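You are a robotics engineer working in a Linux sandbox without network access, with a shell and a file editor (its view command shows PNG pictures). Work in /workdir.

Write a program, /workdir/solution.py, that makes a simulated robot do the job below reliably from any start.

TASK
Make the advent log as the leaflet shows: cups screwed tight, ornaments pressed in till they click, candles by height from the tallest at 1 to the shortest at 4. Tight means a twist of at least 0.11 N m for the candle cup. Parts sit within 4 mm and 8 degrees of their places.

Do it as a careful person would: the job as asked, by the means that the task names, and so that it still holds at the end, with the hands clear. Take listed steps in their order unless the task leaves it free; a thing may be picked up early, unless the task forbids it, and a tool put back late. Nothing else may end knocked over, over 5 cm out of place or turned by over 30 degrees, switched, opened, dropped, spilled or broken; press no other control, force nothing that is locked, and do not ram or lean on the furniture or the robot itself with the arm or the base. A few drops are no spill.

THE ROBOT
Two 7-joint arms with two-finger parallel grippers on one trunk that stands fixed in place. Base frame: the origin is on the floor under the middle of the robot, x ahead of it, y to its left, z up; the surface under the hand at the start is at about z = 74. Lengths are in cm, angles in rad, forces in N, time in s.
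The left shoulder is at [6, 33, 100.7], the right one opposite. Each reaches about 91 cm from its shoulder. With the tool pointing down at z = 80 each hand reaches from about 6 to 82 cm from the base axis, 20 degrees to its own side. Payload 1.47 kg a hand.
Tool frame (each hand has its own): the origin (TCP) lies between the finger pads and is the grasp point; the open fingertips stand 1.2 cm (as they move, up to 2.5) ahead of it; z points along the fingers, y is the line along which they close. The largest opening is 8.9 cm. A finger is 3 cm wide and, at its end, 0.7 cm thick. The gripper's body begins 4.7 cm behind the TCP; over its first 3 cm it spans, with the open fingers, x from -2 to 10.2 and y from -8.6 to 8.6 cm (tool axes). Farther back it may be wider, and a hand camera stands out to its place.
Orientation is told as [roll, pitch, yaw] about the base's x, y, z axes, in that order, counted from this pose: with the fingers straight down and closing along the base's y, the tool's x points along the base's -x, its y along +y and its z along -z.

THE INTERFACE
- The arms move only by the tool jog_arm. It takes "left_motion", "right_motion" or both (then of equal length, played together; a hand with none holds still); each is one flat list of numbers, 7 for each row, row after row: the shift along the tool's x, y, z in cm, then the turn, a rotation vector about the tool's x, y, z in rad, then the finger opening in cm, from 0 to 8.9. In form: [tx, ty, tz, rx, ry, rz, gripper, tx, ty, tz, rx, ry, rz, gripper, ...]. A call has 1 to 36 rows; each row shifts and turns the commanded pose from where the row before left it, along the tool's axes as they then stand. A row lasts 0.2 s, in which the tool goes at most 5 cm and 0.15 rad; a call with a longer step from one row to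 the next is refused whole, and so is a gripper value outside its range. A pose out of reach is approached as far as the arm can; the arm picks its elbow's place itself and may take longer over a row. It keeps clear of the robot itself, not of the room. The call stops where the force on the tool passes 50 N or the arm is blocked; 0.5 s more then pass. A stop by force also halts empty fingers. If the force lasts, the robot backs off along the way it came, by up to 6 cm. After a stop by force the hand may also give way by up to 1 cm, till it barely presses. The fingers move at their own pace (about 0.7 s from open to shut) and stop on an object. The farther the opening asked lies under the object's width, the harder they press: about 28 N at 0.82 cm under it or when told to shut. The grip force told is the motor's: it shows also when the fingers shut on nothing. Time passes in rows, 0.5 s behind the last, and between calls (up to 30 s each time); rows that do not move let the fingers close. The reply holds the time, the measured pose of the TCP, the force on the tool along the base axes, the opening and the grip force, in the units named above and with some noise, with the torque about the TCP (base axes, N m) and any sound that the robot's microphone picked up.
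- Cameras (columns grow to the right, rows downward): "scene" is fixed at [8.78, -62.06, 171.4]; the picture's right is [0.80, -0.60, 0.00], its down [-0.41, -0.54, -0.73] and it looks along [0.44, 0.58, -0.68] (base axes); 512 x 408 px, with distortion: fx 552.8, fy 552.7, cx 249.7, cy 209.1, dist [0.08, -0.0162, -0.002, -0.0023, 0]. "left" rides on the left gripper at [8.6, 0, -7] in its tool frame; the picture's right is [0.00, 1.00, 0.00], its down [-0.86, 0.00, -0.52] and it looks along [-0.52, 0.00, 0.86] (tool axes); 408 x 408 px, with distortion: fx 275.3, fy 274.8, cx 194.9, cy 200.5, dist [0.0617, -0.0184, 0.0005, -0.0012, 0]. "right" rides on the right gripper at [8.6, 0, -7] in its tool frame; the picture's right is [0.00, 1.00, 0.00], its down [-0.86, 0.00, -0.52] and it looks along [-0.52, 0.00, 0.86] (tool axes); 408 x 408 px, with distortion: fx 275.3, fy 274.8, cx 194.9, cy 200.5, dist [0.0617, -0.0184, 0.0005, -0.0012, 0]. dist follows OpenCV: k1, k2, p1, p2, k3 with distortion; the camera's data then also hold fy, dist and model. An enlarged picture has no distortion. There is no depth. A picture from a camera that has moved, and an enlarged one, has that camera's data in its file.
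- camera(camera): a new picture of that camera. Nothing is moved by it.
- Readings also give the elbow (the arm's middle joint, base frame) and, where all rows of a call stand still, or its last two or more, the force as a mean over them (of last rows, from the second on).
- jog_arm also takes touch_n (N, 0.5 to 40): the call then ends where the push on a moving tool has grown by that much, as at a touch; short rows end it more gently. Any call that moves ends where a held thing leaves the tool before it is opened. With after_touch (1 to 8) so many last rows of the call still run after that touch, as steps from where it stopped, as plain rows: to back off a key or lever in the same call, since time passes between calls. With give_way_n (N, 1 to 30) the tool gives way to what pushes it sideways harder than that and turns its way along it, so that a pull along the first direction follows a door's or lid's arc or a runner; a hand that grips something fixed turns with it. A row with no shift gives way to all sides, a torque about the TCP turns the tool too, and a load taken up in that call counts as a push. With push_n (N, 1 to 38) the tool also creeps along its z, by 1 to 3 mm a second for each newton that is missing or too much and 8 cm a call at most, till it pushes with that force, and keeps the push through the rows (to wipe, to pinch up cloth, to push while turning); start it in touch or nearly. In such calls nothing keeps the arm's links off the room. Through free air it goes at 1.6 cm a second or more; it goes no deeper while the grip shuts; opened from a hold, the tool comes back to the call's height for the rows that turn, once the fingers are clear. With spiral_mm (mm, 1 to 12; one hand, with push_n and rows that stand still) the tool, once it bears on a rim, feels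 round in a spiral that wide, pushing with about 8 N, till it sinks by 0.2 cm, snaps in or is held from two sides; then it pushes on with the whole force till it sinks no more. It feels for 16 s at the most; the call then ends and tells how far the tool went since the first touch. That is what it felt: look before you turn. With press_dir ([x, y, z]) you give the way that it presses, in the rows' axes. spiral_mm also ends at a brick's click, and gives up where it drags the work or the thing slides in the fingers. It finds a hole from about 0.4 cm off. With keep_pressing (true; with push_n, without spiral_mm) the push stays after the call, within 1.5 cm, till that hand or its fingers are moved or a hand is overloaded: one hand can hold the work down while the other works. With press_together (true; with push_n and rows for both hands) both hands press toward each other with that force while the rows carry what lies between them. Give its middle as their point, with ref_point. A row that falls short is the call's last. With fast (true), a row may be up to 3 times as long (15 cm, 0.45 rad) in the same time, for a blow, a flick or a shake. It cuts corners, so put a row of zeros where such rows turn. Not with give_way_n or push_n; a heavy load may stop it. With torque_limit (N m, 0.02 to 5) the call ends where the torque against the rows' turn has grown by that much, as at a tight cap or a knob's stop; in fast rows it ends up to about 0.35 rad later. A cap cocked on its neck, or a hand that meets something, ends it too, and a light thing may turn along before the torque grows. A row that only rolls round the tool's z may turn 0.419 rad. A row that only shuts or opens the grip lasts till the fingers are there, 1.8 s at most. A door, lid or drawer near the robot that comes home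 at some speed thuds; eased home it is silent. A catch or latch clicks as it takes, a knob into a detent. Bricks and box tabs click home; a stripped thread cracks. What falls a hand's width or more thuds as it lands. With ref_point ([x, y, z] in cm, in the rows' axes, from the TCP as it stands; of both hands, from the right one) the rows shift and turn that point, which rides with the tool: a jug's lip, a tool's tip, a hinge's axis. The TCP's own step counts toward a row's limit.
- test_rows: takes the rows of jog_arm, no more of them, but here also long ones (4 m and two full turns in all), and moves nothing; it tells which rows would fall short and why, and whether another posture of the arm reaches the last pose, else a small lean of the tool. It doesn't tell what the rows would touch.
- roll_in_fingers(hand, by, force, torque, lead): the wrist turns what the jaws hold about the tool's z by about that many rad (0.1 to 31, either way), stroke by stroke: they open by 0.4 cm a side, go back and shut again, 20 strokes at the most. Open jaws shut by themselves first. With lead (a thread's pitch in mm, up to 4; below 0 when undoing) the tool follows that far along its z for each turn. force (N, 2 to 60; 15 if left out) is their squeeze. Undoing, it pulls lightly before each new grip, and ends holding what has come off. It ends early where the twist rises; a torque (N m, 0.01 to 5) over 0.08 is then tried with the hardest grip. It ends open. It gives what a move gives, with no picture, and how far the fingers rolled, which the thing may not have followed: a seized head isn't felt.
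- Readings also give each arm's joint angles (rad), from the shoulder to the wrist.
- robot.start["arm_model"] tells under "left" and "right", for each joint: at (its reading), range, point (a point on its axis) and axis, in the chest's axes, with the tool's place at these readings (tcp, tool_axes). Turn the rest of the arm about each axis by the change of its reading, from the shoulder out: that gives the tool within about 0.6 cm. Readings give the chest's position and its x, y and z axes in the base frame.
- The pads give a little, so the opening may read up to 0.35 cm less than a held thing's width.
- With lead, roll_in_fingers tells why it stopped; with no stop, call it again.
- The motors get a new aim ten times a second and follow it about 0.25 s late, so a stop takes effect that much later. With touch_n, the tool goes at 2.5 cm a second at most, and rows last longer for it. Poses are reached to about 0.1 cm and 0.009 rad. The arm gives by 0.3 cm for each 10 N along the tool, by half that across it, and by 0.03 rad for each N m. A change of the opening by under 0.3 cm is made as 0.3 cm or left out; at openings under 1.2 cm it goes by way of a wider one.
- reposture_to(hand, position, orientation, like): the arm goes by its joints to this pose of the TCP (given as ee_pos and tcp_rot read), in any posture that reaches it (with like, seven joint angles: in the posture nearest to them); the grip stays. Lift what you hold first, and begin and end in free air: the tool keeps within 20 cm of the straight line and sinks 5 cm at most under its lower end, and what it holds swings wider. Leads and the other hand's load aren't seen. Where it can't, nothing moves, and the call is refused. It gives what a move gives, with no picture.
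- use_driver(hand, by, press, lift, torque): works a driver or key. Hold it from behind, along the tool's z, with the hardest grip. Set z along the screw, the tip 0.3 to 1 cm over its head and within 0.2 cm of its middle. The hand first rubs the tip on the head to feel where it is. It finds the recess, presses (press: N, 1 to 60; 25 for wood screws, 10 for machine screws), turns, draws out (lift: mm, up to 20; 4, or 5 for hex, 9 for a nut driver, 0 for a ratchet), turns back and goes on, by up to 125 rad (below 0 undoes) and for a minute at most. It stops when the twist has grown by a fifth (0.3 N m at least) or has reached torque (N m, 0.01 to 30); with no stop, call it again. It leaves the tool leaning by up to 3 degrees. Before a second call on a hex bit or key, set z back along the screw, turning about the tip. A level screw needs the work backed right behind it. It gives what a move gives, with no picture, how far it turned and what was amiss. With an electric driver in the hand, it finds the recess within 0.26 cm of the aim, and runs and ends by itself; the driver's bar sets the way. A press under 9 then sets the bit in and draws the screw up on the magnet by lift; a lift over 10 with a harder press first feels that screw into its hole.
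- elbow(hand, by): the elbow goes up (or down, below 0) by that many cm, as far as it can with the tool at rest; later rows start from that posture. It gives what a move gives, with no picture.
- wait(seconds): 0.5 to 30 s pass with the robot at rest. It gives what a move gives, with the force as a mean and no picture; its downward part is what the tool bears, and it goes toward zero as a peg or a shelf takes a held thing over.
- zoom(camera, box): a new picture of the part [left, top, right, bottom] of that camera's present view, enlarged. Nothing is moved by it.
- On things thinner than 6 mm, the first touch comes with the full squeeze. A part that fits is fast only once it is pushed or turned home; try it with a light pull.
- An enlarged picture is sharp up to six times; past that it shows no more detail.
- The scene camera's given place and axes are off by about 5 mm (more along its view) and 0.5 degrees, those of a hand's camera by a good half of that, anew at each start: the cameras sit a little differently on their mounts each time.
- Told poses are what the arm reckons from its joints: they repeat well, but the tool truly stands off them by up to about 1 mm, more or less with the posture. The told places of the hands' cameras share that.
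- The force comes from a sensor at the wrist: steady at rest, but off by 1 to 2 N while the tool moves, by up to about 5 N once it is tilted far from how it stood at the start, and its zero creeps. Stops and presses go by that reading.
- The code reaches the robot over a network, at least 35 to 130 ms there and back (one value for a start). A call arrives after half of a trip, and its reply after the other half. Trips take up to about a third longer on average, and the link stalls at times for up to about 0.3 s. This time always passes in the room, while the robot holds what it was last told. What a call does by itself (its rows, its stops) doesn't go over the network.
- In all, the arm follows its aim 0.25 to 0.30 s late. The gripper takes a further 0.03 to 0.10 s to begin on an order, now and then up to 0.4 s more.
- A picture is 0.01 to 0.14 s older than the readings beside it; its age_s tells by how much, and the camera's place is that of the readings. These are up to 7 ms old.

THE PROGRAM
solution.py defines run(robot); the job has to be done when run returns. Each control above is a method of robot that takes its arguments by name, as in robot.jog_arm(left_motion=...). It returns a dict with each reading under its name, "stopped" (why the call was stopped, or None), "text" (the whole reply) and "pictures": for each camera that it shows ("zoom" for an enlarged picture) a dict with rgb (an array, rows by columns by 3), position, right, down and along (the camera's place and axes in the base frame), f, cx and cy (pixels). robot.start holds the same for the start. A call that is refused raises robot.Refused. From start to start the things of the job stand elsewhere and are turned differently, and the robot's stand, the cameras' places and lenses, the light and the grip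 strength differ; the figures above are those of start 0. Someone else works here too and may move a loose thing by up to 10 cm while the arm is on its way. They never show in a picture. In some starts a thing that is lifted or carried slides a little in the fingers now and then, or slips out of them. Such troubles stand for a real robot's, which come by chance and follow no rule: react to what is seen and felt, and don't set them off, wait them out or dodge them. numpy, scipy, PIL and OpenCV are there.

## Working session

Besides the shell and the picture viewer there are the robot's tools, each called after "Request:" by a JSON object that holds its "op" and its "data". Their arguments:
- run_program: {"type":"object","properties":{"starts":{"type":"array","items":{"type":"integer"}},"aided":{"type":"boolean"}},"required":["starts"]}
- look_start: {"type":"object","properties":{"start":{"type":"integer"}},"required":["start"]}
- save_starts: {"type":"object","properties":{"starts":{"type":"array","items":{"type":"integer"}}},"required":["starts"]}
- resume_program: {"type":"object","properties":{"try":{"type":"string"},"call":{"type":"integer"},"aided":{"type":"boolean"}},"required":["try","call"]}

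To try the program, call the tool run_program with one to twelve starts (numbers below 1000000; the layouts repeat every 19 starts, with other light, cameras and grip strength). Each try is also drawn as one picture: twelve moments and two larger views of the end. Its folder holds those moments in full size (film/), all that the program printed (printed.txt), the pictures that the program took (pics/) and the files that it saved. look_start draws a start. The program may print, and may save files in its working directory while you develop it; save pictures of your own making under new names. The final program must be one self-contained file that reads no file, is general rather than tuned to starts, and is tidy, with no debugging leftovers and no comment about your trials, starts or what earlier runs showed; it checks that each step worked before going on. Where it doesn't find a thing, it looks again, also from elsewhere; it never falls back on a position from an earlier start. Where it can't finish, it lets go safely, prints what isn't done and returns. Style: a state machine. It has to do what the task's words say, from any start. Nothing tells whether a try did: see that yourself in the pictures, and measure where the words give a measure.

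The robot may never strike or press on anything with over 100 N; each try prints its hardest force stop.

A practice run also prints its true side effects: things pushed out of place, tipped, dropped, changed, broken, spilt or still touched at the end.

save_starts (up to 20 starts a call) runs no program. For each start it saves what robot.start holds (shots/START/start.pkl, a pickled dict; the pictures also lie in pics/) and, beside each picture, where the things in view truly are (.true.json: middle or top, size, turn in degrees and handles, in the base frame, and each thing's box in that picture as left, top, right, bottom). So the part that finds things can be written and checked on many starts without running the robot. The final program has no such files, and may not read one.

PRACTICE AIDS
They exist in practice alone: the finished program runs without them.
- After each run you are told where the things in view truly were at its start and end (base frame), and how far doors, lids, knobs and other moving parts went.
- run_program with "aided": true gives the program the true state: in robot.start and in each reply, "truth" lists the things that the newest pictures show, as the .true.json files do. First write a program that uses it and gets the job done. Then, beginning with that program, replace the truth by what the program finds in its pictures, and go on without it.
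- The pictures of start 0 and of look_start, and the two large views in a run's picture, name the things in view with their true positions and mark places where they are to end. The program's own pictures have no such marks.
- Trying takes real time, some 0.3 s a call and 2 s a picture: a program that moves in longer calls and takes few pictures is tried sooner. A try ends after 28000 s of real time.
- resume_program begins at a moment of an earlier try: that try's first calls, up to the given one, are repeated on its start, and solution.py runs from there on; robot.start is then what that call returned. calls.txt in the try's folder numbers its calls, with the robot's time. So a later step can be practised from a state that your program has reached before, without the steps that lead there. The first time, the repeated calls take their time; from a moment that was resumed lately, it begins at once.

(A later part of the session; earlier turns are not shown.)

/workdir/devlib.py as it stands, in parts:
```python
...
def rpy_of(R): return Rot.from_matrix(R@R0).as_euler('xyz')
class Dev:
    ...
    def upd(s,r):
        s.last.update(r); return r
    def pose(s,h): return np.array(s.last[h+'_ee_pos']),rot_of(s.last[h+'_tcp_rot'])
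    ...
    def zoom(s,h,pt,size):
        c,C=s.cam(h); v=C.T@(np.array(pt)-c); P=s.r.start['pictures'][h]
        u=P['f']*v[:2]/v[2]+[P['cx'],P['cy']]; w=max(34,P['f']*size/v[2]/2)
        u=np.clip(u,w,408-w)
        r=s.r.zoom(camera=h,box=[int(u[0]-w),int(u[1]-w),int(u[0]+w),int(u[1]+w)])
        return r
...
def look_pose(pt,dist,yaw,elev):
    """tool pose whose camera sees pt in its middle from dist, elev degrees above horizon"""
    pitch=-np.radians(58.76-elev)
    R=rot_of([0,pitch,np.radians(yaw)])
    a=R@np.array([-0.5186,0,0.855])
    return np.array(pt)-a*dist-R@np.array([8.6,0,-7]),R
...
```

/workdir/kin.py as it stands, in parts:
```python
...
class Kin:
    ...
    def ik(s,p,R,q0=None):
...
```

```bash
cd /workdir
cat > exp.py <<'E'
def run(robot):
    d=Dev(robot); out=[]
    K={h:Kin(robot.start,h) for h in ('left','right')}
    def repo(h,pt,dist,yaw,el):
        while True:
            p,R=look_pose(pt,dist,yaw,el); q,e=K[h].ik(p,R)
            if e<0.01 and q[3]>0.7: break
            pt=np.array(pt)+[-1,0.5*K[h].side,0]
        try: d.upd(robot.reposture_to(hand=h,position=[float(x) for x in p],orientation=[float(x) for x in rpy_of(R)],like=[float(x) for x in q]))
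        except robot.Refused as e: print(h,yaw,e)
        if d.last['stopped']: print(d.last['stopped'])
    def grab(h,r,tag):
        P=dict(list(r['pictures'].values())[0]); P['hand']=h; P['tag']=tag
        P['pos']=d.last[h+'_ee_pos']; P['rot']=d.last[h+'_tcp_rot']; P['w']=d.last[h+'_width']; P['q']=d.last[h+'_joint angles']
        P['truth']=r.get('truth'); out.append(P); return P
    L=[None]
    def wide(h,k,own,tiles=True):
        P=grab(h,robot.zoom(camera=h,box=[0,0,408,408]),('wide',k))
        if tiles:
            for b in ([0,0,204,204],[204,0,408,204],[0,204,204,408],[204,204,408,408]): grab(h,robot.zoom(camera=h,box=b),('tile',k))
        for t in P['truth']:
            if 'log slice' in t['name']: L[0]=np.array(t['centre'][:2]+[78.5])
            if t['name'].split()[-1] in ('candle','cup','cone','toadstool','pick') and ((t['centre'][1]>0)==(h=='left'))==own:
                grab(h,d.zoom(h,t['centre'],max(t['size'])*1.15+3),('part',k,t['name'],t['centre']))
    for h,s in (('right',1),('left',-1)): repo(h,[62,-25*s,74],42,30*s,62)
    for h in K: wide(h,0,True)
    for h,s in (('right',1),('left',-1)):
        repo(h,L[0],25,55*s,45); grab(h,d.zoom(h,L[0],23),('log',0))
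        repo(h,L[0],29,125*s,59); grab(h,d.zoom(h,L[0],23),('log',1)); wide(h,2,False,False)
        repo(h,[63,-24*s,74],40,115*s,70); wide(h,1,True)
        if h=='right': grab(h,d.zoom(h,[86,L[0][1]-12,80],20),('leaflet',))
    pickle.dump(out,open('views.pkl','wb'))
E
cat devlib.py kin.py exp.py > solution.py; rm -rf runs/006_*
```

```text
(no output)
```

Request:
{"op": "run_program", "data": {"starts": [190,191,192,193,194,195,196,197,198,199], "aided": true}}

```text
start 190: the program ran to its end; ended at 28 s after 74 calls; force stops 0; side effects: none; picture: runs/009_start190/film.png
truly, at the start (base frame, cm): log slice middle [66.1, 6.5, 76.6], turned -88.0 degrees; tallest candle middle [71.6, 31.5, 80.6], turned 86.0 degrees; tall candle middle [71.2, 25.6, 79.4], turned 86.0 degrees; short candle middle [76.9, 33.9, 77.7], turned -1.0 degrees; shortest candle middle [65.1, 32.0, 76.9], turned 86.0 degrees; candle cup middle [57.9, 41.0, 77.0], turned 76.0 degrees; candle cup middle [58.6, 24.2, 77.0], turned -83.0 degrees; candle cup middle [72.7, -10.5, 77.0], turned 92.0 degrees; candle cup middle [76.2, -24.9, 77.0], turned -107.0 degrees; frosted cone middle [59.7, -11.0, 77.2], turned -88.0 degrees; frosted cone middle [66.6, -22.7, 77.2], turned -88.0 degrees; wooden toadstool middle [66.2, -10.7, 76.8], turned -88.0 degrees; wooden toadstool middle [60.2, -23.0, 76.8], turned -88.0 degrees; star pick middle [72.9, -16.5, 79.9], turned -88.0 degrees
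truly, at the end (base frame, cm): log slice middle [66.1, 6.5, 76.6], turned -88.0 degrees; tallest candle middle [71.6, 31.5, 80.6], turned 86.0 degrees; tall candle middle [71.2, 25.6, 79.4], turned 86.0 degrees; short candle middle [76.9, 33.9, 77.7], turned -1.0 degrees; shortest candle middle [65.1, 32.0, 76.9], turned 86.0 degrees; candle cup middle [57.9, 41.0, 77.0], turned 76.0 degrees; candle cup middle [58.6, 24.2, 77.0], turned -83.0 degrees; candle cup middle [72.7, -10.5, 77.0], turned 92.0 degrees; candle cup middle [76.2, -24.9, 77.0], turned -107.0 degrees; frosted cone middle [59.7, -11.0, 77.2], turned -88.0 degrees; frosted cone middle [66.6, -22.7, 77.2], turned -88.0 degrees; wooden toadstool middle [66.2, -10.7, 76.8], turned -88.0 degrees; wooden toadstool middle [60.2, -23.0, 76.8], turned -88.0 degrees; star pick middle [72.9, -16.5, 79.9], turned -88.0 degrees; candle board middle [65.1, 32.0, 74.8], turned -94.0 degrees; pick board middle [66.4, -16.7, 74.8], turned -88.0 degrees

start 191: the program ran to its end; ended at 25 s after 74 calls; force stops 0; side effects: none; picture: runs/009_start191/film.png
truly, at the start (base frame, cm): log slice middle [59.8, -7.0, 76.6], turned -90.0 degrees; tallest candle middle [69.2, 16.6, 80.6], turned 74.0 degrees; tall candle middle [67.5, 10.8, 79.4], turned 74.0 degrees; short candle middle [70.9, 22.3, 78.1], turned 74.0 degrees; shortest candle middle [63.0, 18.4, 76.9], turned 74.0 degrees; candle cup middle [61.8, 23.5, 77.0], turned -88.0 degrees; candle cup middle [47.9, 13.6, 75.4], turned -107.0 degrees; candle cup middle [71.2, -24.2, 75.4], turned -100.0 degrees; candle cup middle [68.6, -37.5, 77.0], turned 124.0 degrees; frosted cone middle [52.5, -20.2, 75.5], turned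 -41.0 degrees; frosted cone middle [59.0, -38.1, 77.2], turned -83.0 degrees; wooden toadstool middle [57.5, -26.2, 76.8], turned -83.0 degrees; wooden toadstool middle [52.6, -38.9, 76.8], turned -83.0 degrees; star pick middle [64.7, -31.4, 79.9], turned -83.0 degrees; candle board middle [63.0, 18.4, 74.8], turned -106.0 degrees; two-hook tree half middle [65.3, -84.9, 85.0], turned -90.0 degrees
truly, at the end (base frame, cm): log slice middle [59.8, -7.0, 76.6], turned -90.0 degrees; tallest candle middle [69.2, 16.6, 80.6], turned 74.0 degrees; tall candle middle [67.5, 10.8, 79.4], turned 74.0 degrees; short candle middle [70.9, 22.3, 78.1], turned 74.0 degrees; shortest candle middle [63.0, 18.4, 76.9], turned 74.0 degrees; candle cup middle [61.8, 23.5, 77.0], turned -88.0 degrees; candle cup middle [47.9, 13.6, 75.4], turned -107.0 degrees; candle cup middle [71.2, -24.2, 75.4], turned -100.0 degrees; candle cup middle [68.6, -37.5, 77.0], turned 124.0 degrees; frosted cone middle [52.5, -20.2, 75.5], turned -41.0 degrees; frosted cone middle [59.0, -38.1, 77.2], turned -83.0 degrees; wooden toadstool middle [57.5, -26.2, 76.8], turned -83.0 degrees; wooden toadstool middle [52.6, -38.9, 76.8], turned -83.0 degrees; star pick middle [64.7, -31.4, 79.9], turned -83.0 degrees; pick board middle [58.3, -32.2, 74.8], turned -83.0 degrees; candle board middle [63.0, 18.4, 74.8], turned -106.0 degrees

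start 192: the program ran to its end; ended at 34 s after 74 calls; force stops 0; side effects: none; picture: runs/009_start192/film.png
truly, at the start (base frame, cm): log slice middle [62.4, 9.0, 76.6], turned -92.0 degrees; tallest candle middle [69.1, 33.0, 80.6], turned 73.0 degrees; tall candle middle [67.3, 27.3, 79.4], turned 73.0 degrees; short candle middle [70.9, 38.7, 78.1], turned 73.0 degrees; shortest candle middle [62.9, 35.0, 76.9], turned 73.0 degrees; candle cup middle [56.5, 38.7, 77.0], turned -42.0 degrees; candle cup middle [55.3, 28.5, 77.0], turned -120.0 degrees; candle cup middle [68.1, -7.0, 77.0], turned 151.0 degrees; candle cup middle [74.6, -24.4, 75.4], turned 76.0 degrees; frosted cone middle [52.8, -11.0, 77.2], turned -83.0 degrees; frosted cone middle [59.3, -25.7, 77.2], turned 111.0 degrees; wooden toadstool middle [59.2, -10.2, 76.8], turned -83.0 degrees; wooden toadstool middle [46.0, -23.4, 75.8], turned -178.0 degrees; star pick middle [66.4, -15.4, 79.9], turned -83.0 degrees; pick board middle [60.0, -16.2, 74.8], turned -83.0 degrees; candle board middle [62.9, 35.0, 74.8], turned -107.0 degrees
truly, at the end (base frame, cm): log slice middle [62.4, 9.0, 76.6], turned -92.0 degrees; tallest candle middle [69.1, 33.0, 80.6], turned 73.0 degrees; tall candle middle [67.3, 27.3, 79.4], turned 73.0 degrees; short candle middle [70.9, 38.7, 78.1], turned 73.0 degrees; shortest candle middle [62.9, 35.0, 76.9], turned 73.0 degrees; candle cup middle [56.5, 38.7, 77.0], turned -42.0 degrees; candle cup middle [55.3, 28.5, 77.0], turned -120.0 degrees; candle cup middle [68.1, -7.0, 77.0], turned 151.0 degrees; candle cup middle [74.6, -24.4, 75.4], turned 76.0 degrees; frosted cone middle [52.8, -11.0, 77.2], turned -83.0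 degrees; frosted cone middle [59.3, -25.7, 77.2], turned 111.0 degrees; wooden toadstool middle [59.2, -10.2, 76.8], turned -83.0 degrees; wooden toadstool middle [46.0, -23.4, 75.8], turned -178.0 degrees; star pick middle [66.4, -15.4, 79.9], turned -83.0 degrees; candle board middle [62.9, 35.0, 74.8], turned -107.0 degrees; pick board middle [60.0, -16.2, 74.8], turned -83.0 degrees

start 193: the program ran to its end; ended at 32 s after 74 calls; force stops 0; side effects: none; picture: runs/009_start193/film.png
truly, at the start (base frame, cm): log slice middle [59.0, -5.8, 76.6], turned -91.0 degrees; tallest candle middle [67.3, 17.0, 80.6], turned 90.0 degrees; tall candle middle [67.3, 11.0, 79.4], turned 90.0 degrees; short candle middle [67.3, 23.0, 78.1], turned 90.0 degrees; shortest candle middle [60.8, 17.0, 76.9], turned 90.0 degrees; candle cup middle [57.1, 30.1, 75.4], turned 18.0 degrees; candle cup middle [51.9, 8.8, 77.0], turned 54.0 degrees; candle cup middle [64.0, -23.7, 77.0], turned 14.0 degrees; candle cup middle [68.3, -43.8, 75.4], turned 176.0 degrees; frosted cone middle [52.4, -26.0, 77.2], turned -84.0 degrees; frosted cone middle [52.5, -43.0, 75.4], turned -155.0 degrees; wooden toadstool middle [58.9, -25.3, 76.8], turned -84.0 degrees; wooden toadstool middle [43.9, -24.7, 76.3], turned -173.0 degrees; star pick middle [65.9, -30.6, 79.9], turned -84.0 degrees; candle board middle [60.8, 17.0, 74.8], turned -90.0 degrees; pick board middle [59.5, -31.3, 74.8], turned -84.0 degrees
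truly, at the end (base frame, cm): log slice middle [59.0, -5.8, 76.6], turned -91.0 degrees; tallest candle middle [67.3, 17.0, 80.6], turned 90.0 degrees; tall candle middle [67.3, 11.0, 79.4], turned 90.0 degrees; short candle middle [67.3, 23.0, 78.1], turned 90.0 degrees; shortest candle middle [60.8, 17.0, 76.9], turned 90.0 degrees; candle cup middle [57.1, 30.1, 75.4], turned 18.0 degrees; candle cup middle [51.9, 8.8, 77.0], turned 54.0 degrees; candle cup middle [64.0, -23.7, 77.0], turned 14.0 degrees; candle cup middle [68.3, -43.8, 75.4], turned 176.0 degrees; frosted cone middle [52.4, -26.0, 77.2], turned -84.0 degrees; frosted cone middle [52.5, -43.0, 75.4], turned -155.0 degrees; wooden toadstool middle [58.9, -25.3, 76.8], turned -84.0 degrees; wooden toadstool middle [43.9, -24.7, 76.3], turned -173.0 degrees; star pick middle [65.9, -30.6, 79.9], turned -84.0 degrees; pick board middle [59.5, -31.3, 74.8], turned -84.0 degrees; candle board middle [60.8, 17.0, 74.8], turned -90.0 degrees

start 194: the program ran to its end; ended at 29 s after 74 calls; force stops 0; side effects: none; picture: runs/009_start194/film.png
truly, at the start (base frame, cm): log slice middle [62.3, 3.2, 76.6], turned -12.0 degrees; tallest candle middle [75.4, 29.9, 80.6], turned 92.0 degrees; tall candle middle [75.6, 23.9, 79.4], turned 92.0 degrees; short candle middle [75.3, 35.9, 78.1], turned 92.0 degrees; shortest candle middle [68.9, 29.7, 76.9], turned 92.0 degrees; candle cup middle [63.9, 33.5, 77.0], turned -23.0 degrees; candle cup middle [60.0, 25.1, 77.0], turned -143.0 degrees; candle cup middle [72.3, -15.0, 77.0], turned 90.0 degrees; candle cup middle [79.5, -28.6, 75.4], turned 84.0 degrees; frosted cone middle [59.3, -15.0, 77.2], turned -90.0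 degrees; frosted cone middle [46.2, -19.6, 75.5], turned -80.0 degrees; wooden toadstool middle [65.8, -15.0, 76.8], turned -90.0 degrees; wooden toadstool middle [55.9, -35.1, 76.1], turned -142.0 degrees; star pick middle [72.3, -21.0, 79.9], turned -90.0 degrees; pick board middle [65.8, -21.0, 74.8], turned -90.0 degrees; candle board middle [68.9, 29.7, 74.8], turned -88.0 degrees
truly, at the end (base frame, cm): log slice middle [62.3, 3.2, 76.6], turned -12.0 degrees; tallest candle middle [75.4, 29.9, 80.6], turned 92.0 degrees; tall candle middle [75.6, 23.9, 79.4], turned 92.0 degrees; short candle middle [75.3, 35.9, 78.1], turned 92.0 degrees; shortest candle middle [68.9, 29.7, 76.9], turned 92.0 degrees; candle cup middle [63.9, 33.5, 77.0], turned -23.0 degrees; candle cup middle [60.0, 25.1, 77.0], turned -143.0 degrees; candle cup middle [72.3, -15.0, 77.0], turned 90.0 degrees; candle cup middle [79.5, -28.6, 75.4], turned 84.0 degrees; frosted cone middle [59.3, -15.0, 77.2], turned -90.0 degrees; frosted cone middle [46.2, -19.6, 75.5], turned -80.0 degrees; wooden toadstool middle [65.8, -15.0, 76.8], turned -90.0 degrees; wooden toadstool middle [55.9, -35.1, 76.1], turned -142.0 degrees; star pick middle [72.3, -21.0, 79.9], turned -90.0 degrees; candle board middle [68.9, 29.7, 74.8], turned -88.0 degrees; pick board middle [65.8, -21.0, 74.8], turned -90.0 degrees

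start 195: the program ran to its end; ended at 25 s after 74 calls; force stops 0; side effects: none; picture: runs/009_start195/film.png
truly, at the start (base frame, cm): log slice middle [60.1, -0.8, 76.6], turned -95.0 degrees; tallest candle middle [67.3, 22.0, 80.6], turned 90.0 degrees; tall candle middle [67.3, 16.0, 79.4], turned 90.0 degrees; short candle middle [63.1, 32.1, 77.7], turned -97.0 degrees; shortest candle middle [60.8, 22.0, 76.9], turned 90.0 degrees; candle cup middle [56.2, 27.3, 77.0], turned -80.0 degrees; candle cup middle [56.8, 16.4, 77.0], turned 84.0 degrees; candle cup middle [74.1, -21.3, 75.4], turned 114.0 degrees; candle cup middle [67.3, -32.0, 77.0], turned 90.0 degrees; frosted cone middle [75.1, -34.0, 75.5], turned -81.0 degrees; wooden toadstool middle [60.8, -20.0, 76.8], turned -90.0 degrees; wooden toadstool middle [54.3, -32.0, 76.8], turned -90.0 degrees; star pick middle [67.3, -26.0, 79.9], turned -90.0 degrees; candle board middle [60.8, 22.0, 74.8], turned -90.0 degrees; two-hook tree half middle [65.3, -79.9, 85.0], turned -90.0 degrees
truly, at the end (base frame, cm): log slice middle [60.1, -0.8, 76.6], turned -95.0 degrees; tallest candle middle [67.3, 22.0, 80.6], turned 90.0 degrees; tall candle middle [67.3, 16.0, 79.4], turned 90.0 degrees; short candle middle [63.1, 32.1, 77.7], turned -97.0 degrees; shortest candle middle [60.8, 22.0, 76.9], turned 90.0 degrees; candle cup middle [56.2, 27.3, 77.0], turned -80.0 degrees; candle cup middle [56.8, 16.4, 77.0], turned 84.0 degrees; candle cup middle [74.1, -21.3, 75.4], turned 114.0 degrees; candle cup middle [67.3, -32.0, 77.0], turned 90.0 degrees; frosted cone middle [47.2, -21.1, 75.4], turned 149.0 degrees; frosted cone middle [75.1, -34.0, 75.5],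 turned -81.0 degrees; wooden toadstool middle [60.8, -20.0, 76.8], turned -90.0 degrees; wooden toadstool middle [54.3, -32.0, 76.8], turned -90.0 degrees; star pick middle [67.3, -26.0, 79.9], turned -90.0 degrees; pick board middle [60.8, -26.0, 74.8], turned -90.0 degrees; candle board middle [60.8, 22.0, 74.8], turned -90.0 degrees

start 196: the program ran to its end; ended at 28 s after 74 calls; force stops 0; side effects: none; picture: runs/009_start196/film.png
truly, at the start (base frame, cm): log slice middle [64.0, -7.1, 76.6], turned 6.0 degrees; tallest candle middle [70.8, 19.1, 80.6], turned 97.0 degrees; tall candle middle [71.5, 13.1, 79.4], turned 97.0 degrees; short candle middle [77.0, 25.7, 77.7], turned 154.0 degrees; shortest candle middle [64.4, 18.3, 76.9], turned 97.0 degrees; candle cup middle [59.7, 25.9, 77.0], turned -179.0 degrees; candle cup middle [59.8, 13.1, 77.0], turned 146.0 degrees; candle cup middle [77.7, -25.3, 75.4], turned -117.0 degrees; candle cup middle [67.5, -30.8, 77.0], turned 80.0 degrees; frosted cone middle [78.2, -30.0, 75.5], turned 51.0 degrees; frosted cone middle [83.0, -43.2, 75.5], turned -71.0 degrees; wooden toadstool middle [65.8, -25.0, 76.8], turned -90.0 degrees; wooden toadstool middle [59.3, -37.0, 76.8], turned -90.0 degrees; star pick middle [72.3, -31.0, 79.9], turned -90.0 degrees; candle board middle [64.4, 18.3, 74.8], turned -83.0 degrees
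truly, at the end (base frame, cm): log slice middle [64.0, -7.1, 76.6], turned 6.0 degrees; tallest candle middle [70.8, 19.1, 80.6], turned 97.0 degrees; tall candle middle [71.5, 13.1, 79.4], turned 97.0 degrees; short candle middle [77.0, 25.7, 77.7], turned 154.0 degrees; shortest candle middle [64.4, 18.3, 76.9], turned 97.0 degrees; candle cup middle [59.7, 25.9, 77.0], turned -179.0 degrees; candle cup middle [59.8, 13.1, 77.0], turned 146.0 degrees; candle cup middle [77.7, -25.3, 75.4], turned -117.0 degrees; candle cup middle [67.5, -30.8, 77.0], turned 80.0 degrees; frosted cone middle [78.2, -30.0, 75.5], turned 51.0 degrees; frosted cone middle [83.0, -43.2, 75.5], turned -71.0 degrees; wooden toadstool middle [65.8, -25.0, 76.8], turned -90.0 degrees; wooden toadstool middle [59.3, -37.0, 76.8], turned -90.0 degrees; star pick middle [72.3, -31.0, 79.9], turned -90.0 degrees; pick board middle [65.8, -31.0, 74.8], turned -90.0 degrees; candle board middle [64.4, 18.3, 74.8], turned -83.0 degrees

start 197: the program ran to its end; ended at 25 s after 74 calls; force stops 0; side effects: none; picture: runs/009_start197/film.png
truly, at the start (base frame, cm): log slice middle [52.7, 8.2, 76.6], turned 76.0 degrees; tallest candle middle [67.3, 32.0, 80.6], turned 90.0 degrees; tall candle middle [67.3, 26.0, 79.4], turned 90.0 degrees; short candle middle [71.0, 42.1, 77.7], turned -155.0 degrees; shortest candle middle [60.8, 32.0, 76.9], turned 90.0 degrees; candle cup middle [56.9, 44.7, 75.4], turned -15.0 degrees; candle cup middle [54.6, 29.5, 77.0], turned 50.0 degrees; candle cup middle [67.3, -10.0, 77.0], turned 90.0 degrees; candle cup middle [67.3, -22.0, 77.0], turned 90.0 degrees; frosted cone middle [77.8, -21.9, 75.4], turned 51.0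 degrees; frosted cone middle [60.8, -22.0, 77.2], turned -90.0 degrees; wooden toadstool middle [60.8, -10.0, 76.8], turned -90.0 degrees; wooden toadstool middle [50.5, -16.3, 76.8], turned 145.0 degrees; star pick middle [67.3, -16.0, 79.9], turned -90.0 degrees; two-hook tree half middle [65.3, -70.0, 85.0], turned -90.0 degrees; candle board middle [60.8, 32.0, 74.8], turned -90.0 degrees
truly, at the end (base frame, cm): log slice middle [52.7, 8.2, 76.6], turned 76.0 degrees; tallest candle middle [67.3, 32.0, 80.6], turned 90.0 degrees; tall candle middle [67.3, 26.0, 79.4], turned 90.0 degrees; short candle middle [71.0, 42.1, 77.7], turned -155.0 degrees; shortest candle middle [60.8, 32.0, 76.9], turned 90.0 degrees; candle cup middle [56.9, 44.7, 75.4], turned -15.0 degrees; candle cup middle [54.6, 29.5, 77.0], turned 50.0 degrees; candle cup middle [67.3, -10.0, 77.0], turned 90.0 degrees; candle cup middle [67.3, -22.0, 77.0], turned 90.0 degrees; frosted cone middle [77.8, -21.9, 75.4], turned 51.0 degrees; frosted cone middle [60.8, -22.0, 77.2], turned -90.0 degrees; wooden toadstool middle [60.8, -10.0, 76.8], turned -90.0 degrees; wooden toadstool middle [50.5, -16.3, 76.8], turned 145.0 degrees; star pick middle [67.3, -16.0, 79.9], turned -90.0 degrees; candle board middle [60.8, 32.0, 74.8], turned -90.0 degrees; pick board middle [60.8, -16.0, 74.8], turned -90.0 degrees

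start 198: the program ran to its end; ended at 24 s after 74 calls; force stops 0; side effects: none; picture: runs/009_start198/film.png
truly, at the start (base frame, cm): log slice middle [59.4, 2.6, 76.6], turned -94.0 degrees; tallest candle middle [74.8, 26.6, 80.6], turned 77.0 degrees; tall candle middle [73.4, 20.7, 79.4], turned 77.0 degrees; short candle middle [76.2, 32.4, 78.1], turned 77.0 degrees; shortest candle middle [68.5, 28.1, 76.9], turned 77.0 degrees; candle cup middle [63.2, 30.9, 77.0], turned 152.0 degrees; candle cup middle [63.9, 20.5, 77.0], turned 106.0 degrees; candle cup middle [79.4, -19.5, 75.4], turned 62.0 degrees; candle cup middle [67.9, -22.1, 77.0], turned -58.0 degrees; frosted cone middle [59.3, -15.0, 77.2], turned -90.0 degrees; frosted cone middle [65.8, -27.0, 77.2], turned -90.0 degrees; wooden toadstool middle [65.8, -15.0, 76.8], turned -90.0 degrees; wooden toadstool middle [50.6, -18.0, 76.1], turned 166.0 degrees; star pick middle [72.3, -21.0, 79.9], turned -90.0 degrees; two-hook tree half middle [70.3, -75.0, 85.0], turned -90.0 degrees; tree board middle [74.3, -75.5, 74.8], turned -90.0 degrees
truly, at the end (base frame, cm): log slice middle [59.4, 2.6, 76.6], turned -94.0 degrees; tallest candle middle [74.8, 26.6, 80.6], turned 77.0 degrees; tall candle middle [73.4, 20.7, 79.4], turned 77.0 degrees; short candle middle [76.2, 32.4, 78.1], turned 77.0 degrees; shortest candle middle [68.5, 28.1, 76.9], turned 77.0 degrees; candle cup middle [63.2, 30.9, 77.0], turned 152.0 degrees; candle cup middle [63.9, 20.5, 77.0], turned 106.0 degrees; candle cup middle [79.4, -19.5, 75.4], turned 62.0 degrees; candle cup middle [67.9, -22.1, 77.0], turned -58.0 degrees; frosted cone middle [59.3, -15.0, 77.2], turned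 -90.0 degrees; frosted cone middle [65.8, -27.0, 77.2], turned -90.0 degrees; wooden toadstool middle [65.8, -15.0, 76.8], turned -90.0 degrees; wooden toadstool middle [50.6, -18.0, 76.1], turned 166.0 degrees; star pick middle [72.3, -21.0, 79.9], turned -90.0 degrees; candle board middle [68.5, 28.1, 74.8], turned -103.0 degrees; pick board middle [65.8, -21.0, 74.8], turned -90.0 degrees

start 199: the program ran to its end; ended at 26 s after 74 calls; force stops 0; side effects: none; picture: runs/009_start199/film.png
truly, at the start (base frame, cm): log slice middle [65.3, 5.0, 76.6], turned -88.0 degrees; tallest candle middle [72.6, 27.6, 80.6], turned 88.0 degrees; tall candle middle [72.4, 21.6, 79.4], turned 88.0 degrees; short candle middle [72.8, 33.6, 78.1], turned 88.0 degrees; shortest candle middle [66.1, 27.8, 76.9], turned 88.0 degrees; candle cup middle [64.5, 34.5, 77.0], turned -47.0 degrees; candle cup middle [53.1, 26.2, 75.4], turned 60.0 degrees; candle cup middle [72.9, -14.5, 77.0], turned 85.0 degrees; candle cup middle [74.0, -28.9, 77.0], turned -80.0 degrees; frosted cone middle [67.2, -8.3, 75.6], turned 11.0 degrees; frosted cone middle [82.5, -22.8, 75.5], turned -9.0 degrees; wooden toadstool middle [54.4, -11.9, 75.7], turned 163.0 degrees; wooden toadstool middle [58.9, -25.3, 76.8], turned -95.0 degrees; star pick middle [72.4, -20.4, 79.9], turned -95.0 degrees; two-hook tree half middle [70.3, -74.9, 85.0], turned -90.0 degrees
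truly, at the end (base frame, cm): log slice middle [65.3, 5.0, 76.6], turned -88.0 degrees; tallest candle middle [72.6, 27.6, 80.6], turned 88.0 degrees; tall candle middle [72.4, 21.6, 79.4], turned 88.0 degrees; short candle middle [72.8, 33.6, 78.1], turned 88.0 degrees; shortest candle middle [66.1, 27.8, 76.9], turned 88.0 degrees; candle cup middle [64.5, 34.5, 77.0], turned -47.0 degrees; candle cup middle [53.1, 26.2, 75.4], turned 60.0 degrees; candle cup middle [72.9, -14.5, 77.0], turned 85.0 degrees; candle cup middle [74.0, -28.9, 77.0], turned -80.0 degrees; frosted cone middle [67.2, -8.3, 75.6], turned 11.0 degrees; frosted cone middle [82.5, -22.8, 75.5], turned -9.0 degrees; wooden toadstool middle [54.4, -11.9, 75.7], turned 163.0 degrees; wooden toadstool middle [58.9, -25.3, 76.8], turned -95.0 degrees; star pick middle [72.4, -20.4, 79.9], turned -95.0 degrees; candle board middle [66.1, 27.8, 74.8], turned -92.0 degrees; pick board middle [65.9, -19.9, 74.8], turned -95.0 degrees
```

Request:
{"op": "run_program", "data": {"starts": [200,201,202,203,204,205,206,207,208], "aided": true}}

```text
start 200: the program ran to its end; ended at 29 s after 74 calls; force stops 0; side effects: none; picture: runs/010_start200/film.png
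truly, at the start (base frame, cm): log slice middle [63.5, 4.7, 76.6], turned -179.0 degrees; tallest candle middle [74.8, 26.8, 80.6], turned 87.0 degrees; tall candle middle [74.5, 20.8, 79.4], turned 87.0 degrees; short candle middle [75.1, 32.8, 78.1], turned 87.0 degrees; shortest candle middle [68.3, 27.1, 76.9], turned 87.0 degrees; candle cup middle [66.6, 36.1, 77.0], turned 45.0 degrees; candle cup middle [61.5, 24.5, 77.0], turned -104.0 degrees; candle cup middle [78.2, -21.5, 75.4], turned -78.0 degrees; candle cup middle [72.4, -30.3, 77.0], turned -78.0 degrees; frosted cone middle [58.6, -10.2, 75.5], turned 9.0 degrees; frosted cone middle [65.3, -28.5, 77.2], turned -83.0 degrees; wooden toadstool middle [63.9, -16.6, 76.8], turned -83.0 degrees; wooden toadstool middle [58.9, -29.3, 76.8], turned -83.0 degrees; star pick middle [68.1, -7.2, 75.7], turned 176.0 degrees; pick board middle [64.6, -22.6, 74.8], turned -83.0 degrees
truly, at the end (base frame, cm): log slice middle [63.5, 4.7, 76.6], turned -179.0 degrees; tallest candle middle [74.8, 26.8, 80.6], turned 87.0 degrees; tall candle middle [74.5, 20.8, 79.4], turned 87.0 degrees; short candle middle [75.1, 32.8, 78.1], turned 87.0 degrees; shortest candle middle [68.3, 27.1, 76.9], turned 87.0 degrees; candle cup middle [66.6, 36.1, 77.0], turned 45.0 degrees; candle cup middle [61.5, 24.5, 77.0], turned -104.0 degrees; candle cup middle [78.2, -21.5, 75.4], turned -78.0 degrees; candle cup middle [72.4, -30.3, 77.0], turned -78.0 degrees; frosted cone middle [58.6, -10.2, 75.5], turned 9.0 degrees; frosted cone middle [65.3, -28.5, 77.2], turned -83.0 degrees; wooden toadstool middle [63.9, -16.6, 76.8], turned -83.0 degrees; wooden toadstool middle [58.9, -29.3, 76.8], turned -83.0 degrees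; star pick middle [68.1, -7.2, 75.7], turned 176.0 degrees; candle board middle [68.3, 27.1, 74.8], turned -93.0 degrees; pick board middle [64.6, -22.6, 74.8], turned -83.0 degrees

start 201: the program ran to its end; ended at 26 s after 74 calls; force stops 0; side effects: none; picture: runs/010_start201/film.png
truly, at the start (base frame, cm): log slice middle [59.4, 5.1, 76.6], turned -90.0 degrees; tallest candle middle [65.0, 29.0, 80.6], turned 97.0 degrees; tall candle middle [65.7, 23.0, 79.4], turned 97.0 degrees; short candle middle [64.3, 34.9, 78.1], turned 97.0 degrees; shortest candle middle [58.6, 28.2, 76.9], turned 97.0 degrees; candle cup middle [55.3, 33.5, 77.0], turned 115.0 degrees; candle cup middle [54.8, 25.8, 77.0], turned 105.0 degrees; candle cup middle [66.1, -16.7, 77.0], turned 91.0 degrees; candle cup middle [74.3, -27.8, 75.4], turned -77.0 degrees; frosted cone middle [53.1, -16.9, 77.2], turned -89.0 degrees; frosted cone middle [59.7, -28.8, 77.2], turned -89.0 degrees; wooden toadstool middle [59.6, -16.8, 76.8], turned -89.0 degrees; wooden toadstool middle [53.2, -28.9, 76.8], turned -89.0 degrees; star pick middle [67.0, -8.6, 74.7], turned -80.0 degrees; pick board middle [59.7, -22.8, 74.8], turned -89.0 degrees
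truly, at the end (base frame, cm): log slice middle [59.4, 5.1, 76.6], turned -90.0 degrees; short candle middle [64.3, 34.9, 78.1], turned 97.0 degrees; shortest candle middle [58.6, 28.2, 76.9], turned 97.0 degrees; candle cup middle [55.3, 33.5, 77.0], turned 115.0 degrees; candle cup middle [54.8, 25.8, 77.0], turned 105.0 degrees; candle cup middle [66.1, -16.7, 77.0], turned 91.0 degrees; candle cup middle [74.3, -27.8, 75.4], turned -77.0 degrees; frosted cone middle [53.1, -16.9, 77.2], turned -89.0 degrees; frosted cone middle [59.7, -28.8, 77.2], turned -89.0 degrees; wooden toadstool middle [59.6, -16.8, 76.8], turned -89.0 degrees; wooden toadstool middle [53.2, -28.9, 76.8], turned -89.0 degrees; star pick middle [67.0, -8.6, 74.7], turned -80.0 degrees; candle board middle [58.6, 28.2, 74.8], turned -83.0 degrees; pick board middle [59.7, -22.8, 74.8], turned -89.0 degrees; advent log leaflet middle [87.9, 3.8, 87.3], turned -92.0 degrees

start 202: the program ran to its end; ended at 24 s after 74 calls; force stops 0; side effects: none; picture: runs/010_start202/film.png
truly, at the start (base frame, cm): log slice middle [63.0, -1.6, 76.6], turned -88.0 degrees; tallest candle middle [66.4, 22.0, 80.6], turned 89.0 degrees; tall candle middle [66.3, 16.0, 79.4], turned 89.0 degrees; short candle middle [71.2, 31.1, 77.7], turned 159.0 degrees; shortest candle middle [59.9, 22.1, 76.9], turned 89.0 degrees; candle cup middle [55.0, 24.8, 77.0], turned -54.0 degrees; candle cup middle [51.2, 14.1, 77.0], turned 44.0 degrees; candle cup middle [70.5, -17.2, 77.0], turned 8.0 degrees; candle cup middle [72.1, -35.6, 75.4], turned -9.0 degrees; frosted cone middle [54.3, -20.0, 77.2], turned -90.0 degrees; frosted cone middle [64.7, -38.4, 75.4], turned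 -82.0 degrees; wooden toadstool middle [60.8, -20.0, 76.8], turned -90.0 degrees; wooden toadstool middle [54.3, -32.0, 76.8], turned -90.0 degrees; star pick middle [66.5, -15.5, 75.7], turned 55.0 degrees; candle board middle [59.9, 22.1, 74.8], turned -91.0 degrees; two-hook tree half middle [65.3, -79.9, 85.0], turned -90.0 degrees
truly, at the end (base frame, cm): log slice middle [63.0, -1.6, 76.6], turned -88.0 degrees; tallest candle middle [66.4, 22.0, 80.6], turned 89.0 degrees; tall candle middle [66.3, 16.0, 79.4], turned 89.0 degrees; short candle middle [71.2, 31.1, 77.7], turned 159.0 degrees; shortest candle middle [59.9, 22.1, 76.9], turned 89.0 degrees; candle cup middle [55.0, 24.8, 77.0], turned -54.0 degrees; candle cup middle [51.2, 14.1, 77.0], turned 44.0 degrees; candle cup middle [70.5, -17.2, 77.0], turned 8.0 degrees; candle cup middle [72.1, -35.6, 75.4], turned -9.0 degrees; frosted cone middle [54.3, -20.0, 77.2], turned -90.0 degrees; frosted cone middle [64.7, -38.4, 75.4], turned -82.0 degrees; wooden toadstool middle [60.8, -20.0, 76.8], turned -90.0 degrees; wooden toadstool middle [54.3, -32.0, 76.8], turned -90.0 degrees; star pick middle [66.5, -15.5, 75.7], turned 55.0 degrees; pick board middle [60.8, -26.0, 74.8], turned -90.0 degrees; candle board middle [59.9, 22.1, 74.8], turned -91.0 degrees

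start 203: the program ran to its end; ended at 31 s after 74 calls; force stops 0; side effects: none; picture: runs/010_start203/film.png
truly, at the start (base frame, cm): log slice middle [64.8, 3.8, 76.6], turned -92.0 degrees; tallest candle middle [72.3, 27.0, 80.6], turned 90.0 degrees; tall candle middle [72.3, 21.0, 79.4], turned 90.0 degrees; short candle middle [76.3, 37.0, 77.7], turned 147.0 degrees; shortest candle middle [65.8, 27.0, 76.9], turned 90.0 degrees; candle cup middle [62.9, 39.9, 75.4], turned 2.0 degrees; candle cup middle [53.9, 19.0, 75.9], turned 113.0 degrees; candle cup middle [67.9, -22.3, 77.0], turned 122.0 degrees; candle cup middle [72.8, -27.4, 77.0], turned 94.0 degrees; frosted cone middle [59.0, -16.4, 77.2], turned -86.0 degrees; frosted cone middle [66.4, -27.9, 77.2], turned -86.0 degrees; wooden toadstool middle [50.4, -24.2, 75.8], turned -167.0 degrees; wooden toadstool middle [59.9, -28.4, 76.8], turned -86.0 degrees; star pick middle [83.1, -25.6, 74.7], turned -61.0 degrees; candle board middle [65.8, 27.0, 74.8], turned -90.0 degrees; pick board middle [65.9, -21.9, 74.8], turned -86.0 degrees
truly, at the end (base frame, cm): log slice middle [64.8, 3.8, 76.6], turned -92.0 degrees; tallest candle middle [72.3, 27.0, 80.6], turned 90.0 degrees; tall candle middle [72.3, 21.0, 79.4], turned 90.0 degrees; short candle middle [76.3, 37.0, 77.7], turned 147.0 degrees; shortest candle middle [65.8, 27.0, 76.9], turned 90.0 degrees; candle cup middle [62.9, 39.9, 75.4], turned 2.0 degrees; candle cup middle [53.9, 19.0, 75.9], turned 113.0 degrees; candle cup middle [67.9, -22.3, 77.0], turned 122.0 degrees; candle cup middle [72.8, -27.4, 77.0], turned 94.0 degrees; frosted cone middle [59.0, -16.4, 77.2], turned -86.0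 degrees; frosted cone middle [66.4, -27.9, 77.2], turned -86.0 degrees; wooden toadstool middle [50.4, -24.2, 75.8], turned -167.0 degrees; wooden toadstool middle [59.9, -28.4, 76.8], turned -86.0 degrees; star pick middle [83.1, -25.6, 74.7], turned -61.0 degrees; candle board middle [65.8, 27.0, 74.8], turned -90.0 degrees; pick board middle [65.9, -21.9, 74.8], turned -86.0 degrees

start 204: the program ran to its end; ended at 36 s after 74 calls; force stops 0; side effects: none; picture: runs/010_start204/film.png
truly, at the start (base frame, cm): log slice middle [61.6, 8.5, 76.6], turned -89.0 degrees; tallest candle middle [66.3, 31.9, 80.6], turned 92.0 degrees; tall candle middle [66.5, 25.9, 79.4], turned 92.0 degrees; short candle middle [66.1, 37.9, 78.1], turned 92.0 degrees; shortest candle middle [59.8, 31.6, 76.9], turned 92.0 degrees; candle cup middle [53.2, 34.6, 77.0], turned 161.0 degrees; candle cup middle [46.0, 27.3, 75.4], turned 90.0 degrees; candle cup middle [70.3, -7.0, 77.0], turned 86.0 degrees; candle cup middle [75.1, -21.0, 75.4], turned 93.0 degrees; frosted cone middle [48.8, -8.1, 75.4], turned -140.0 degrees; frosted cone middle [60.8, -21.0, 77.2], turned -90.0 degrees; wooden toadstool middle [60.7, -9.0, 76.8], turned -90.0 degrees; wooden toadstool middle [49.8, -25.6, 75.7], turned -144.0 degrees; star pick middle [67.3, -14.9, 79.9], turned -90.0 degrees; pick board middle [60.8, -15.0, 74.8], turned -90.0 degrees; candle board middle [59.8, 31.6, 74.8], turned -88.0 degrees
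truly, at the end (base frame, cm): log slice middle [61.6, 8.5, 76.6], turned -89.0 degrees; tallest candle middle [66.3, 31.9, 80.6], turned 92.0 degrees; tall candle middle [66.5, 25.9, 79.4], turned 92.0 degrees; short candle middle [66.1, 37.9, 78.1], turned 92.0 degrees; shortest candle middle [59.8, 31.6, 76.9], turned 92.0 degrees; candle cup middle [53.2, 34.6, 77.0], turned 161.0 degrees; candle cup middle [46.0, 27.3, 75.4], turned 90.0 degrees; candle cup middle [70.3, -7.0, 77.0], turned 86.0 degrees; candle cup middle [75.1, -21.0, 75.4], turned 93.0 degrees; frosted cone middle [48.8, -8.1, 75.4], turned -140.0 degrees; frosted cone middle [60.8, -21.0, 77.2], turned -90.0 degrees; wooden toadstool middle [60.7, -9.0, 76.8], turned -90.0 degrees; wooden toadstool middle [49.8, -25.6, 75.7], turned -144.0 degrees; star pick middle [67.3, -14.9, 79.9], turned -90.0 degrees; candle board middle [59.8, 31.6, 74.8], turned -88.0 degrees; pick board middle [60.8, -15.0, 74.8], turned -90.0 degrees

start 205: the program ran to its end; ended at 29 s after 74 calls; force stops 0; side effects: none; picture: runs/010_start205/film.png
truly, at the start (base frame, cm): log slice middle [61.2, -1.2, 76.6], turned -98.0 degrees; tallest candle middle [67.3, 22.0, 80.6], turned 90.0 degrees; tall candle middle [67.3, 16.0, 79.4], turned 90.0 degrees; short candle middle [72.3, 32.3, 77.7], turned -72.0 degrees; shortest candle middle [60.8, 22.0, 76.9], turned 90.0 degrees; candle cup middle [57.7, 30.9, 77.0], turned -120.0 degrees; candle cup middle [51.7, 18.2, 77.0], turned 110.0 degrees; candle cup middle [69.7, -18.8, 77.0], turned 166.0 degrees; candle cup middle [74.2, -32.2, 75.4], turned -90.0 degrees; frosted cone middle [53.8, -19.9, 77.2], turned -89.0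 degrees; frosted cone middle [61.9, -37.0, 75.4], turned -13.0 degrees; wooden toadstool middle [60.3, -19.8, 76.8], turned -89.0 degrees; wooden toadstool middle [53.9, -31.9, 76.8], turned -89.0 degrees; star pick middle [73.4, -21.2, 74.7], turned -16.0 degrees; pick board middle [60.4, -25.8, 74.8], turned -89.0 degrees; candle board middle [60.8, 22.0, 74.8], turned -90.0 degrees
truly, at the end (base frame, cm): log slice middle [61.2, -1.2, 76.6], turned -98.0 degrees; tallest candle middle [67.3, 22.0, 80.6], turned 90.0 degrees; tall candle middle [67.3, 16.0, 79.4], turned 90.0 degrees; short candle middle [72.3, 32.3, 77.7], turned -72.0 degrees; shortest candle middle [60.8, 22.0, 76.9], turned 90.0 degrees; candle cup middle [57.7, 30.9, 77.0], turned -120.0 degrees; candle cup middle [51.7, 18.2, 77.0], turned 110.0 degrees; candle cup middle [69.7, -18.8, 77.0], turned 166.0 degrees; candle cup middle [74.2, -32.2, 75.4], turned -90.0 degrees; frosted cone middle [53.8, -19.9, 77.2], turned -89.0 degrees; frosted cone middle [61.9, -37.0, 75.4], turned -13.0 degrees; wooden toadstool middle [60.3, -19.8, 76.8], turned -89.0 degrees; wooden toadstool middle [53.9, -31.9, 76.8], turned -89.0 degrees; star pick middle [73.4, -21.2, 74.7], turned -16.0 degrees; pick board middle [60.4, -25.8, 74.8], turned -89.0 degrees; candle board middle [60.8, 22.0, 74.8], turned -90.0 degrees

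start 206: the program ran to its end; ended at 27 s after 74 calls; force stops 0; side effects: none; picture: runs/010_start206/film.png
truly, at the start (base frame, cm): log slice middle [59.8, -7.0, 76.6], turned -90.0 degrees; tallest candle middle [67.6, 20.3, 80.6], turned 78.0 degrees; tall candle middle [66.3, 14.4, 79.4], turned 78.0 degrees; short candle middle [68.8, 26.1, 78.1], turned 78.0 degrees; shortest candle middle [61.2, 21.6, 76.9], turned 78.0 degrees; candle cup middle [56.9, 24.9, 77.0], turned 39.0 degrees; candle cup middle [53.5, 10.6, 75.4], turned 175.0 degrees; candle cup middle [69.1, -20.1, 75.9], turned 131.0 degrees; candle cup middle [66.9, -34.8, 77.0], turned 89.0 degrees; frosted cone middle [47.5, -29.7, 75.5], turned 147.0 degrees; frosted cone middle [60.8, -37.0, 77.2], turned -90.0 degrees; wooden toadstool middle [60.8, -25.0, 76.8], turned -90.0 degrees; wooden toadstool middle [54.3, -37.0, 76.8], turned -90.0 degrees; star pick middle [51.4, -20.0, 74.7], turned -67.0 degrees; candle board middle [61.2, 21.6, 74.8], turned -102.0 degrees; pick board middle [60.8, -31.0, 74.8], turned -90.0 degrees
truly, at the end (base frame, cm): log slice middle [59.8, -7.0, 76.6], turned -90.0 degrees; tallest candle middle [67.6, 20.3, 80.6], turned 78.0 degrees; tall candle middle [66.3, 14.4, 79.4], turned 78.0 degrees; short candle middle [68.8, 26.1, 78.1], turned 78.0 degrees; shortest candle middle [61.2, 21.6, 76.9], turned 78.0 degrees; candle cup middle [56.9, 24.9, 77.0], turned 39.0 degrees; candle cup middle [53.5, 10.6, 75.4], turned 175.0 degrees; candle cup middle [69.1, -20.1, 75.9], turned 131.0 degrees; candle cup middle [66.9, -34.8, 77.0], turned 89.0 degrees; frosted cone middle [47.5, -29.7, 75.5], turned 147.0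 degrees; frosted cone middle [60.8, -37.0, 77.2], turned -90.0 degrees; wooden toadstool middle [60.8, -25.0, 76.8], turned -90.0 degrees; wooden toadstool middle [54.3, -37.0, 76.8], turned -90.0 degrees; star pick middle [51.4, -20.0, 74.7], turned -67.0 degrees; pick board middle [60.8, -31.0, 74.8], turned -90.0 degrees; candle board middle [61.2, 21.6, 74.8], turned -102.0 degrees

start 207: the program ran to its end; ended at 22 s after 74 calls; force stops 0; side effects: none; picture: runs/010_start207/film.png
truly, at the start (base frame, cm): log slice middle [68.7, 3.2, 76.6], turned -88.0 degrees; tallest candle middle [73.5, 27.7, 80.6], turned 93.0 degrees; tall candle middle [73.8, 21.7, 79.4], turned 93.0 degrees; short candle middle [73.2, 33.7, 78.1], turned 93.0 degrees; shortest candle middle [67.0, 27.4, 76.9], turned 93.0 degrees; candle cup middle [61.6, 34.3, 77.0], turned -61.0 degrees; candle cup middle [61.3, 23.2, 77.0], turned 173.0 degrees; candle cup middle [80.4, -16.4, 75.4], turned -77.0 degrees; candle cup middle [68.0, -22.1, 77.0], turned 100.0 degrees; frosted cone middle [51.0, -13.2, 75.4], turned 176.0 degrees; frosted cone middle [65.8, -27.0, 77.2], turned -90.0 degrees; wooden toadstool middle [51.8, -17.6, 76.3], turned 152.0 degrees; wooden toadstool middle [61.0, -32.4, 75.7], turned -18.0 degrees; star pick middle [72.3, -21.0, 79.9], turned -90.0 degrees; pick board middle [65.8, -21.0, 74.8], turned -90.0 degrees
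truly, at the end (base frame, cm): log slice middle [68.7, 3.2, 76.6], turned -88.0 degrees; tallest candle middle [73.5, 27.7, 80.6], turned 93.0 degrees; tall candle middle [73.8, 21.7, 79.4], turned 93.0 degrees; short candle middle [73.2, 33.7, 78.1], turned 93.0 degrees; shortest candle middle [67.0, 27.4, 76.9], turned 93.0 degrees; candle cup middle [61.6, 34.3, 77.0], turned -61.0 degrees; candle cup middle [61.3, 23.2, 77.0], turned 173.0 degrees; candle cup middle [80.4, -16.4, 75.4], turned -77.0 degrees; candle cup middle [68.0, -22.1, 77.0], turned 100.0 degrees; frosted cone middle [51.0, -13.2, 75.4], turned 176.0 degrees; frosted cone middle [65.8, -27.0, 77.2], turned -90.0 degrees; wooden toadstool middle [51.8, -17.6, 76.3], turned 152.0 degrees; wooden toadstool middle [61.0, -32.4, 75.7], turned -18.0 degrees; star pick middle [72.3, -21.0, 79.9], turned -90.0 degrees; candle board middle [67.0, 27.4, 74.8], turned -87.0 degrees; pick board middle [65.8, -21.0, 74.8], turned -90.0 degrees

start 208: the program ran to its end; ended at 25 s after 74 calls; force stops 0; side effects: none; picture: runs/010_start208/film.png
truly, at the start (base frame, cm): log slice middle [57.0, 0.3, 76.6], turned -89.0 degrees; tallest candle middle [68.4, 24.5, 80.6], turned 100.0 degrees; tall candle middle [69.5, 18.6, 79.4], turned 100.0 degrees; short candle middle [67.3, 30.5, 78.1], turned 100.0 degrees; shortest candle middle [62.0, 23.4, 76.9], turned 100.0 degrees; candle cup middle [54.2, 29.7, 77.0], turned -138.0 degrees; candle cup middle [56.7, 16.3, 77.0], turned 100.0 degrees; candle cup middle [62.9, -26.5, 77.0], turned 52.0 degrees; candle cup middle [68.6, -39.0, 75.4], turned 5.0 degrees; frosted cone middle [54.3, -20.0, 77.2], turned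 -90.0 degrees; frosted cone middle [72.4, -10.3, 75.4], turned 122.0 degrees; wooden toadstool middle [60.8, -20.0, 76.8], turned -90.0 degrees; wooden toadstool middle [74.0, -25.0, 76.3], turned 26.0 degrees; star pick middle [67.3, -26.0, 79.9], turned -90.0 degrees; candle board middle [62.0, 23.4, 74.8], turned -80.0 degrees; two-hook tree half middle [65.3, -79.9, 85.0], turned -90.0 degrees
truly, at the end (base frame, cm): log slice middle [57.0, 0.3, 76.6], turned -89.0 degrees; tallest candle middle [68.4, 24.5, 80.6], turned 100.0 degrees; tall candle middle [69.5, 18.6, 79.4], turned 100.0 degrees; short candle middle [67.3, 30.5, 78.1], turned 100.0 degrees; shortest candle middle [62.0, 23.4, 76.9], turned 100.0 degrees; candle cup middle [54.2, 29.7, 77.0], turned -138.0 degrees; candle cup middle [56.7, 16.3, 77.0], turned 100.0 degrees; candle cup middle [62.9, -26.5, 77.0], turned 52.0 degrees; candle cup middle [68.6, -39.0, 75.4], turned 5.0 degrees; frosted cone middle [54.3, -20.0, 77.2], turned -90.0 degrees; frosted cone middle [72.4, -10.3, 75.4], turned 122.0 degrees; wooden toadstool middle [60.8, -20.0, 76.8], turned -90.0 degrees; wooden toadstool middle [74.0, -25.0, 76.3], turned 26.0 degrees; star pick middle [67.3, -26.0, 79.9], turned -90.0 degrees; pick board middle [60.8, -26.0, 74.8], turned -90.0 degrees; candle board middle [62.0, 23.4, 74.8], turned -80.0 degrees
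```

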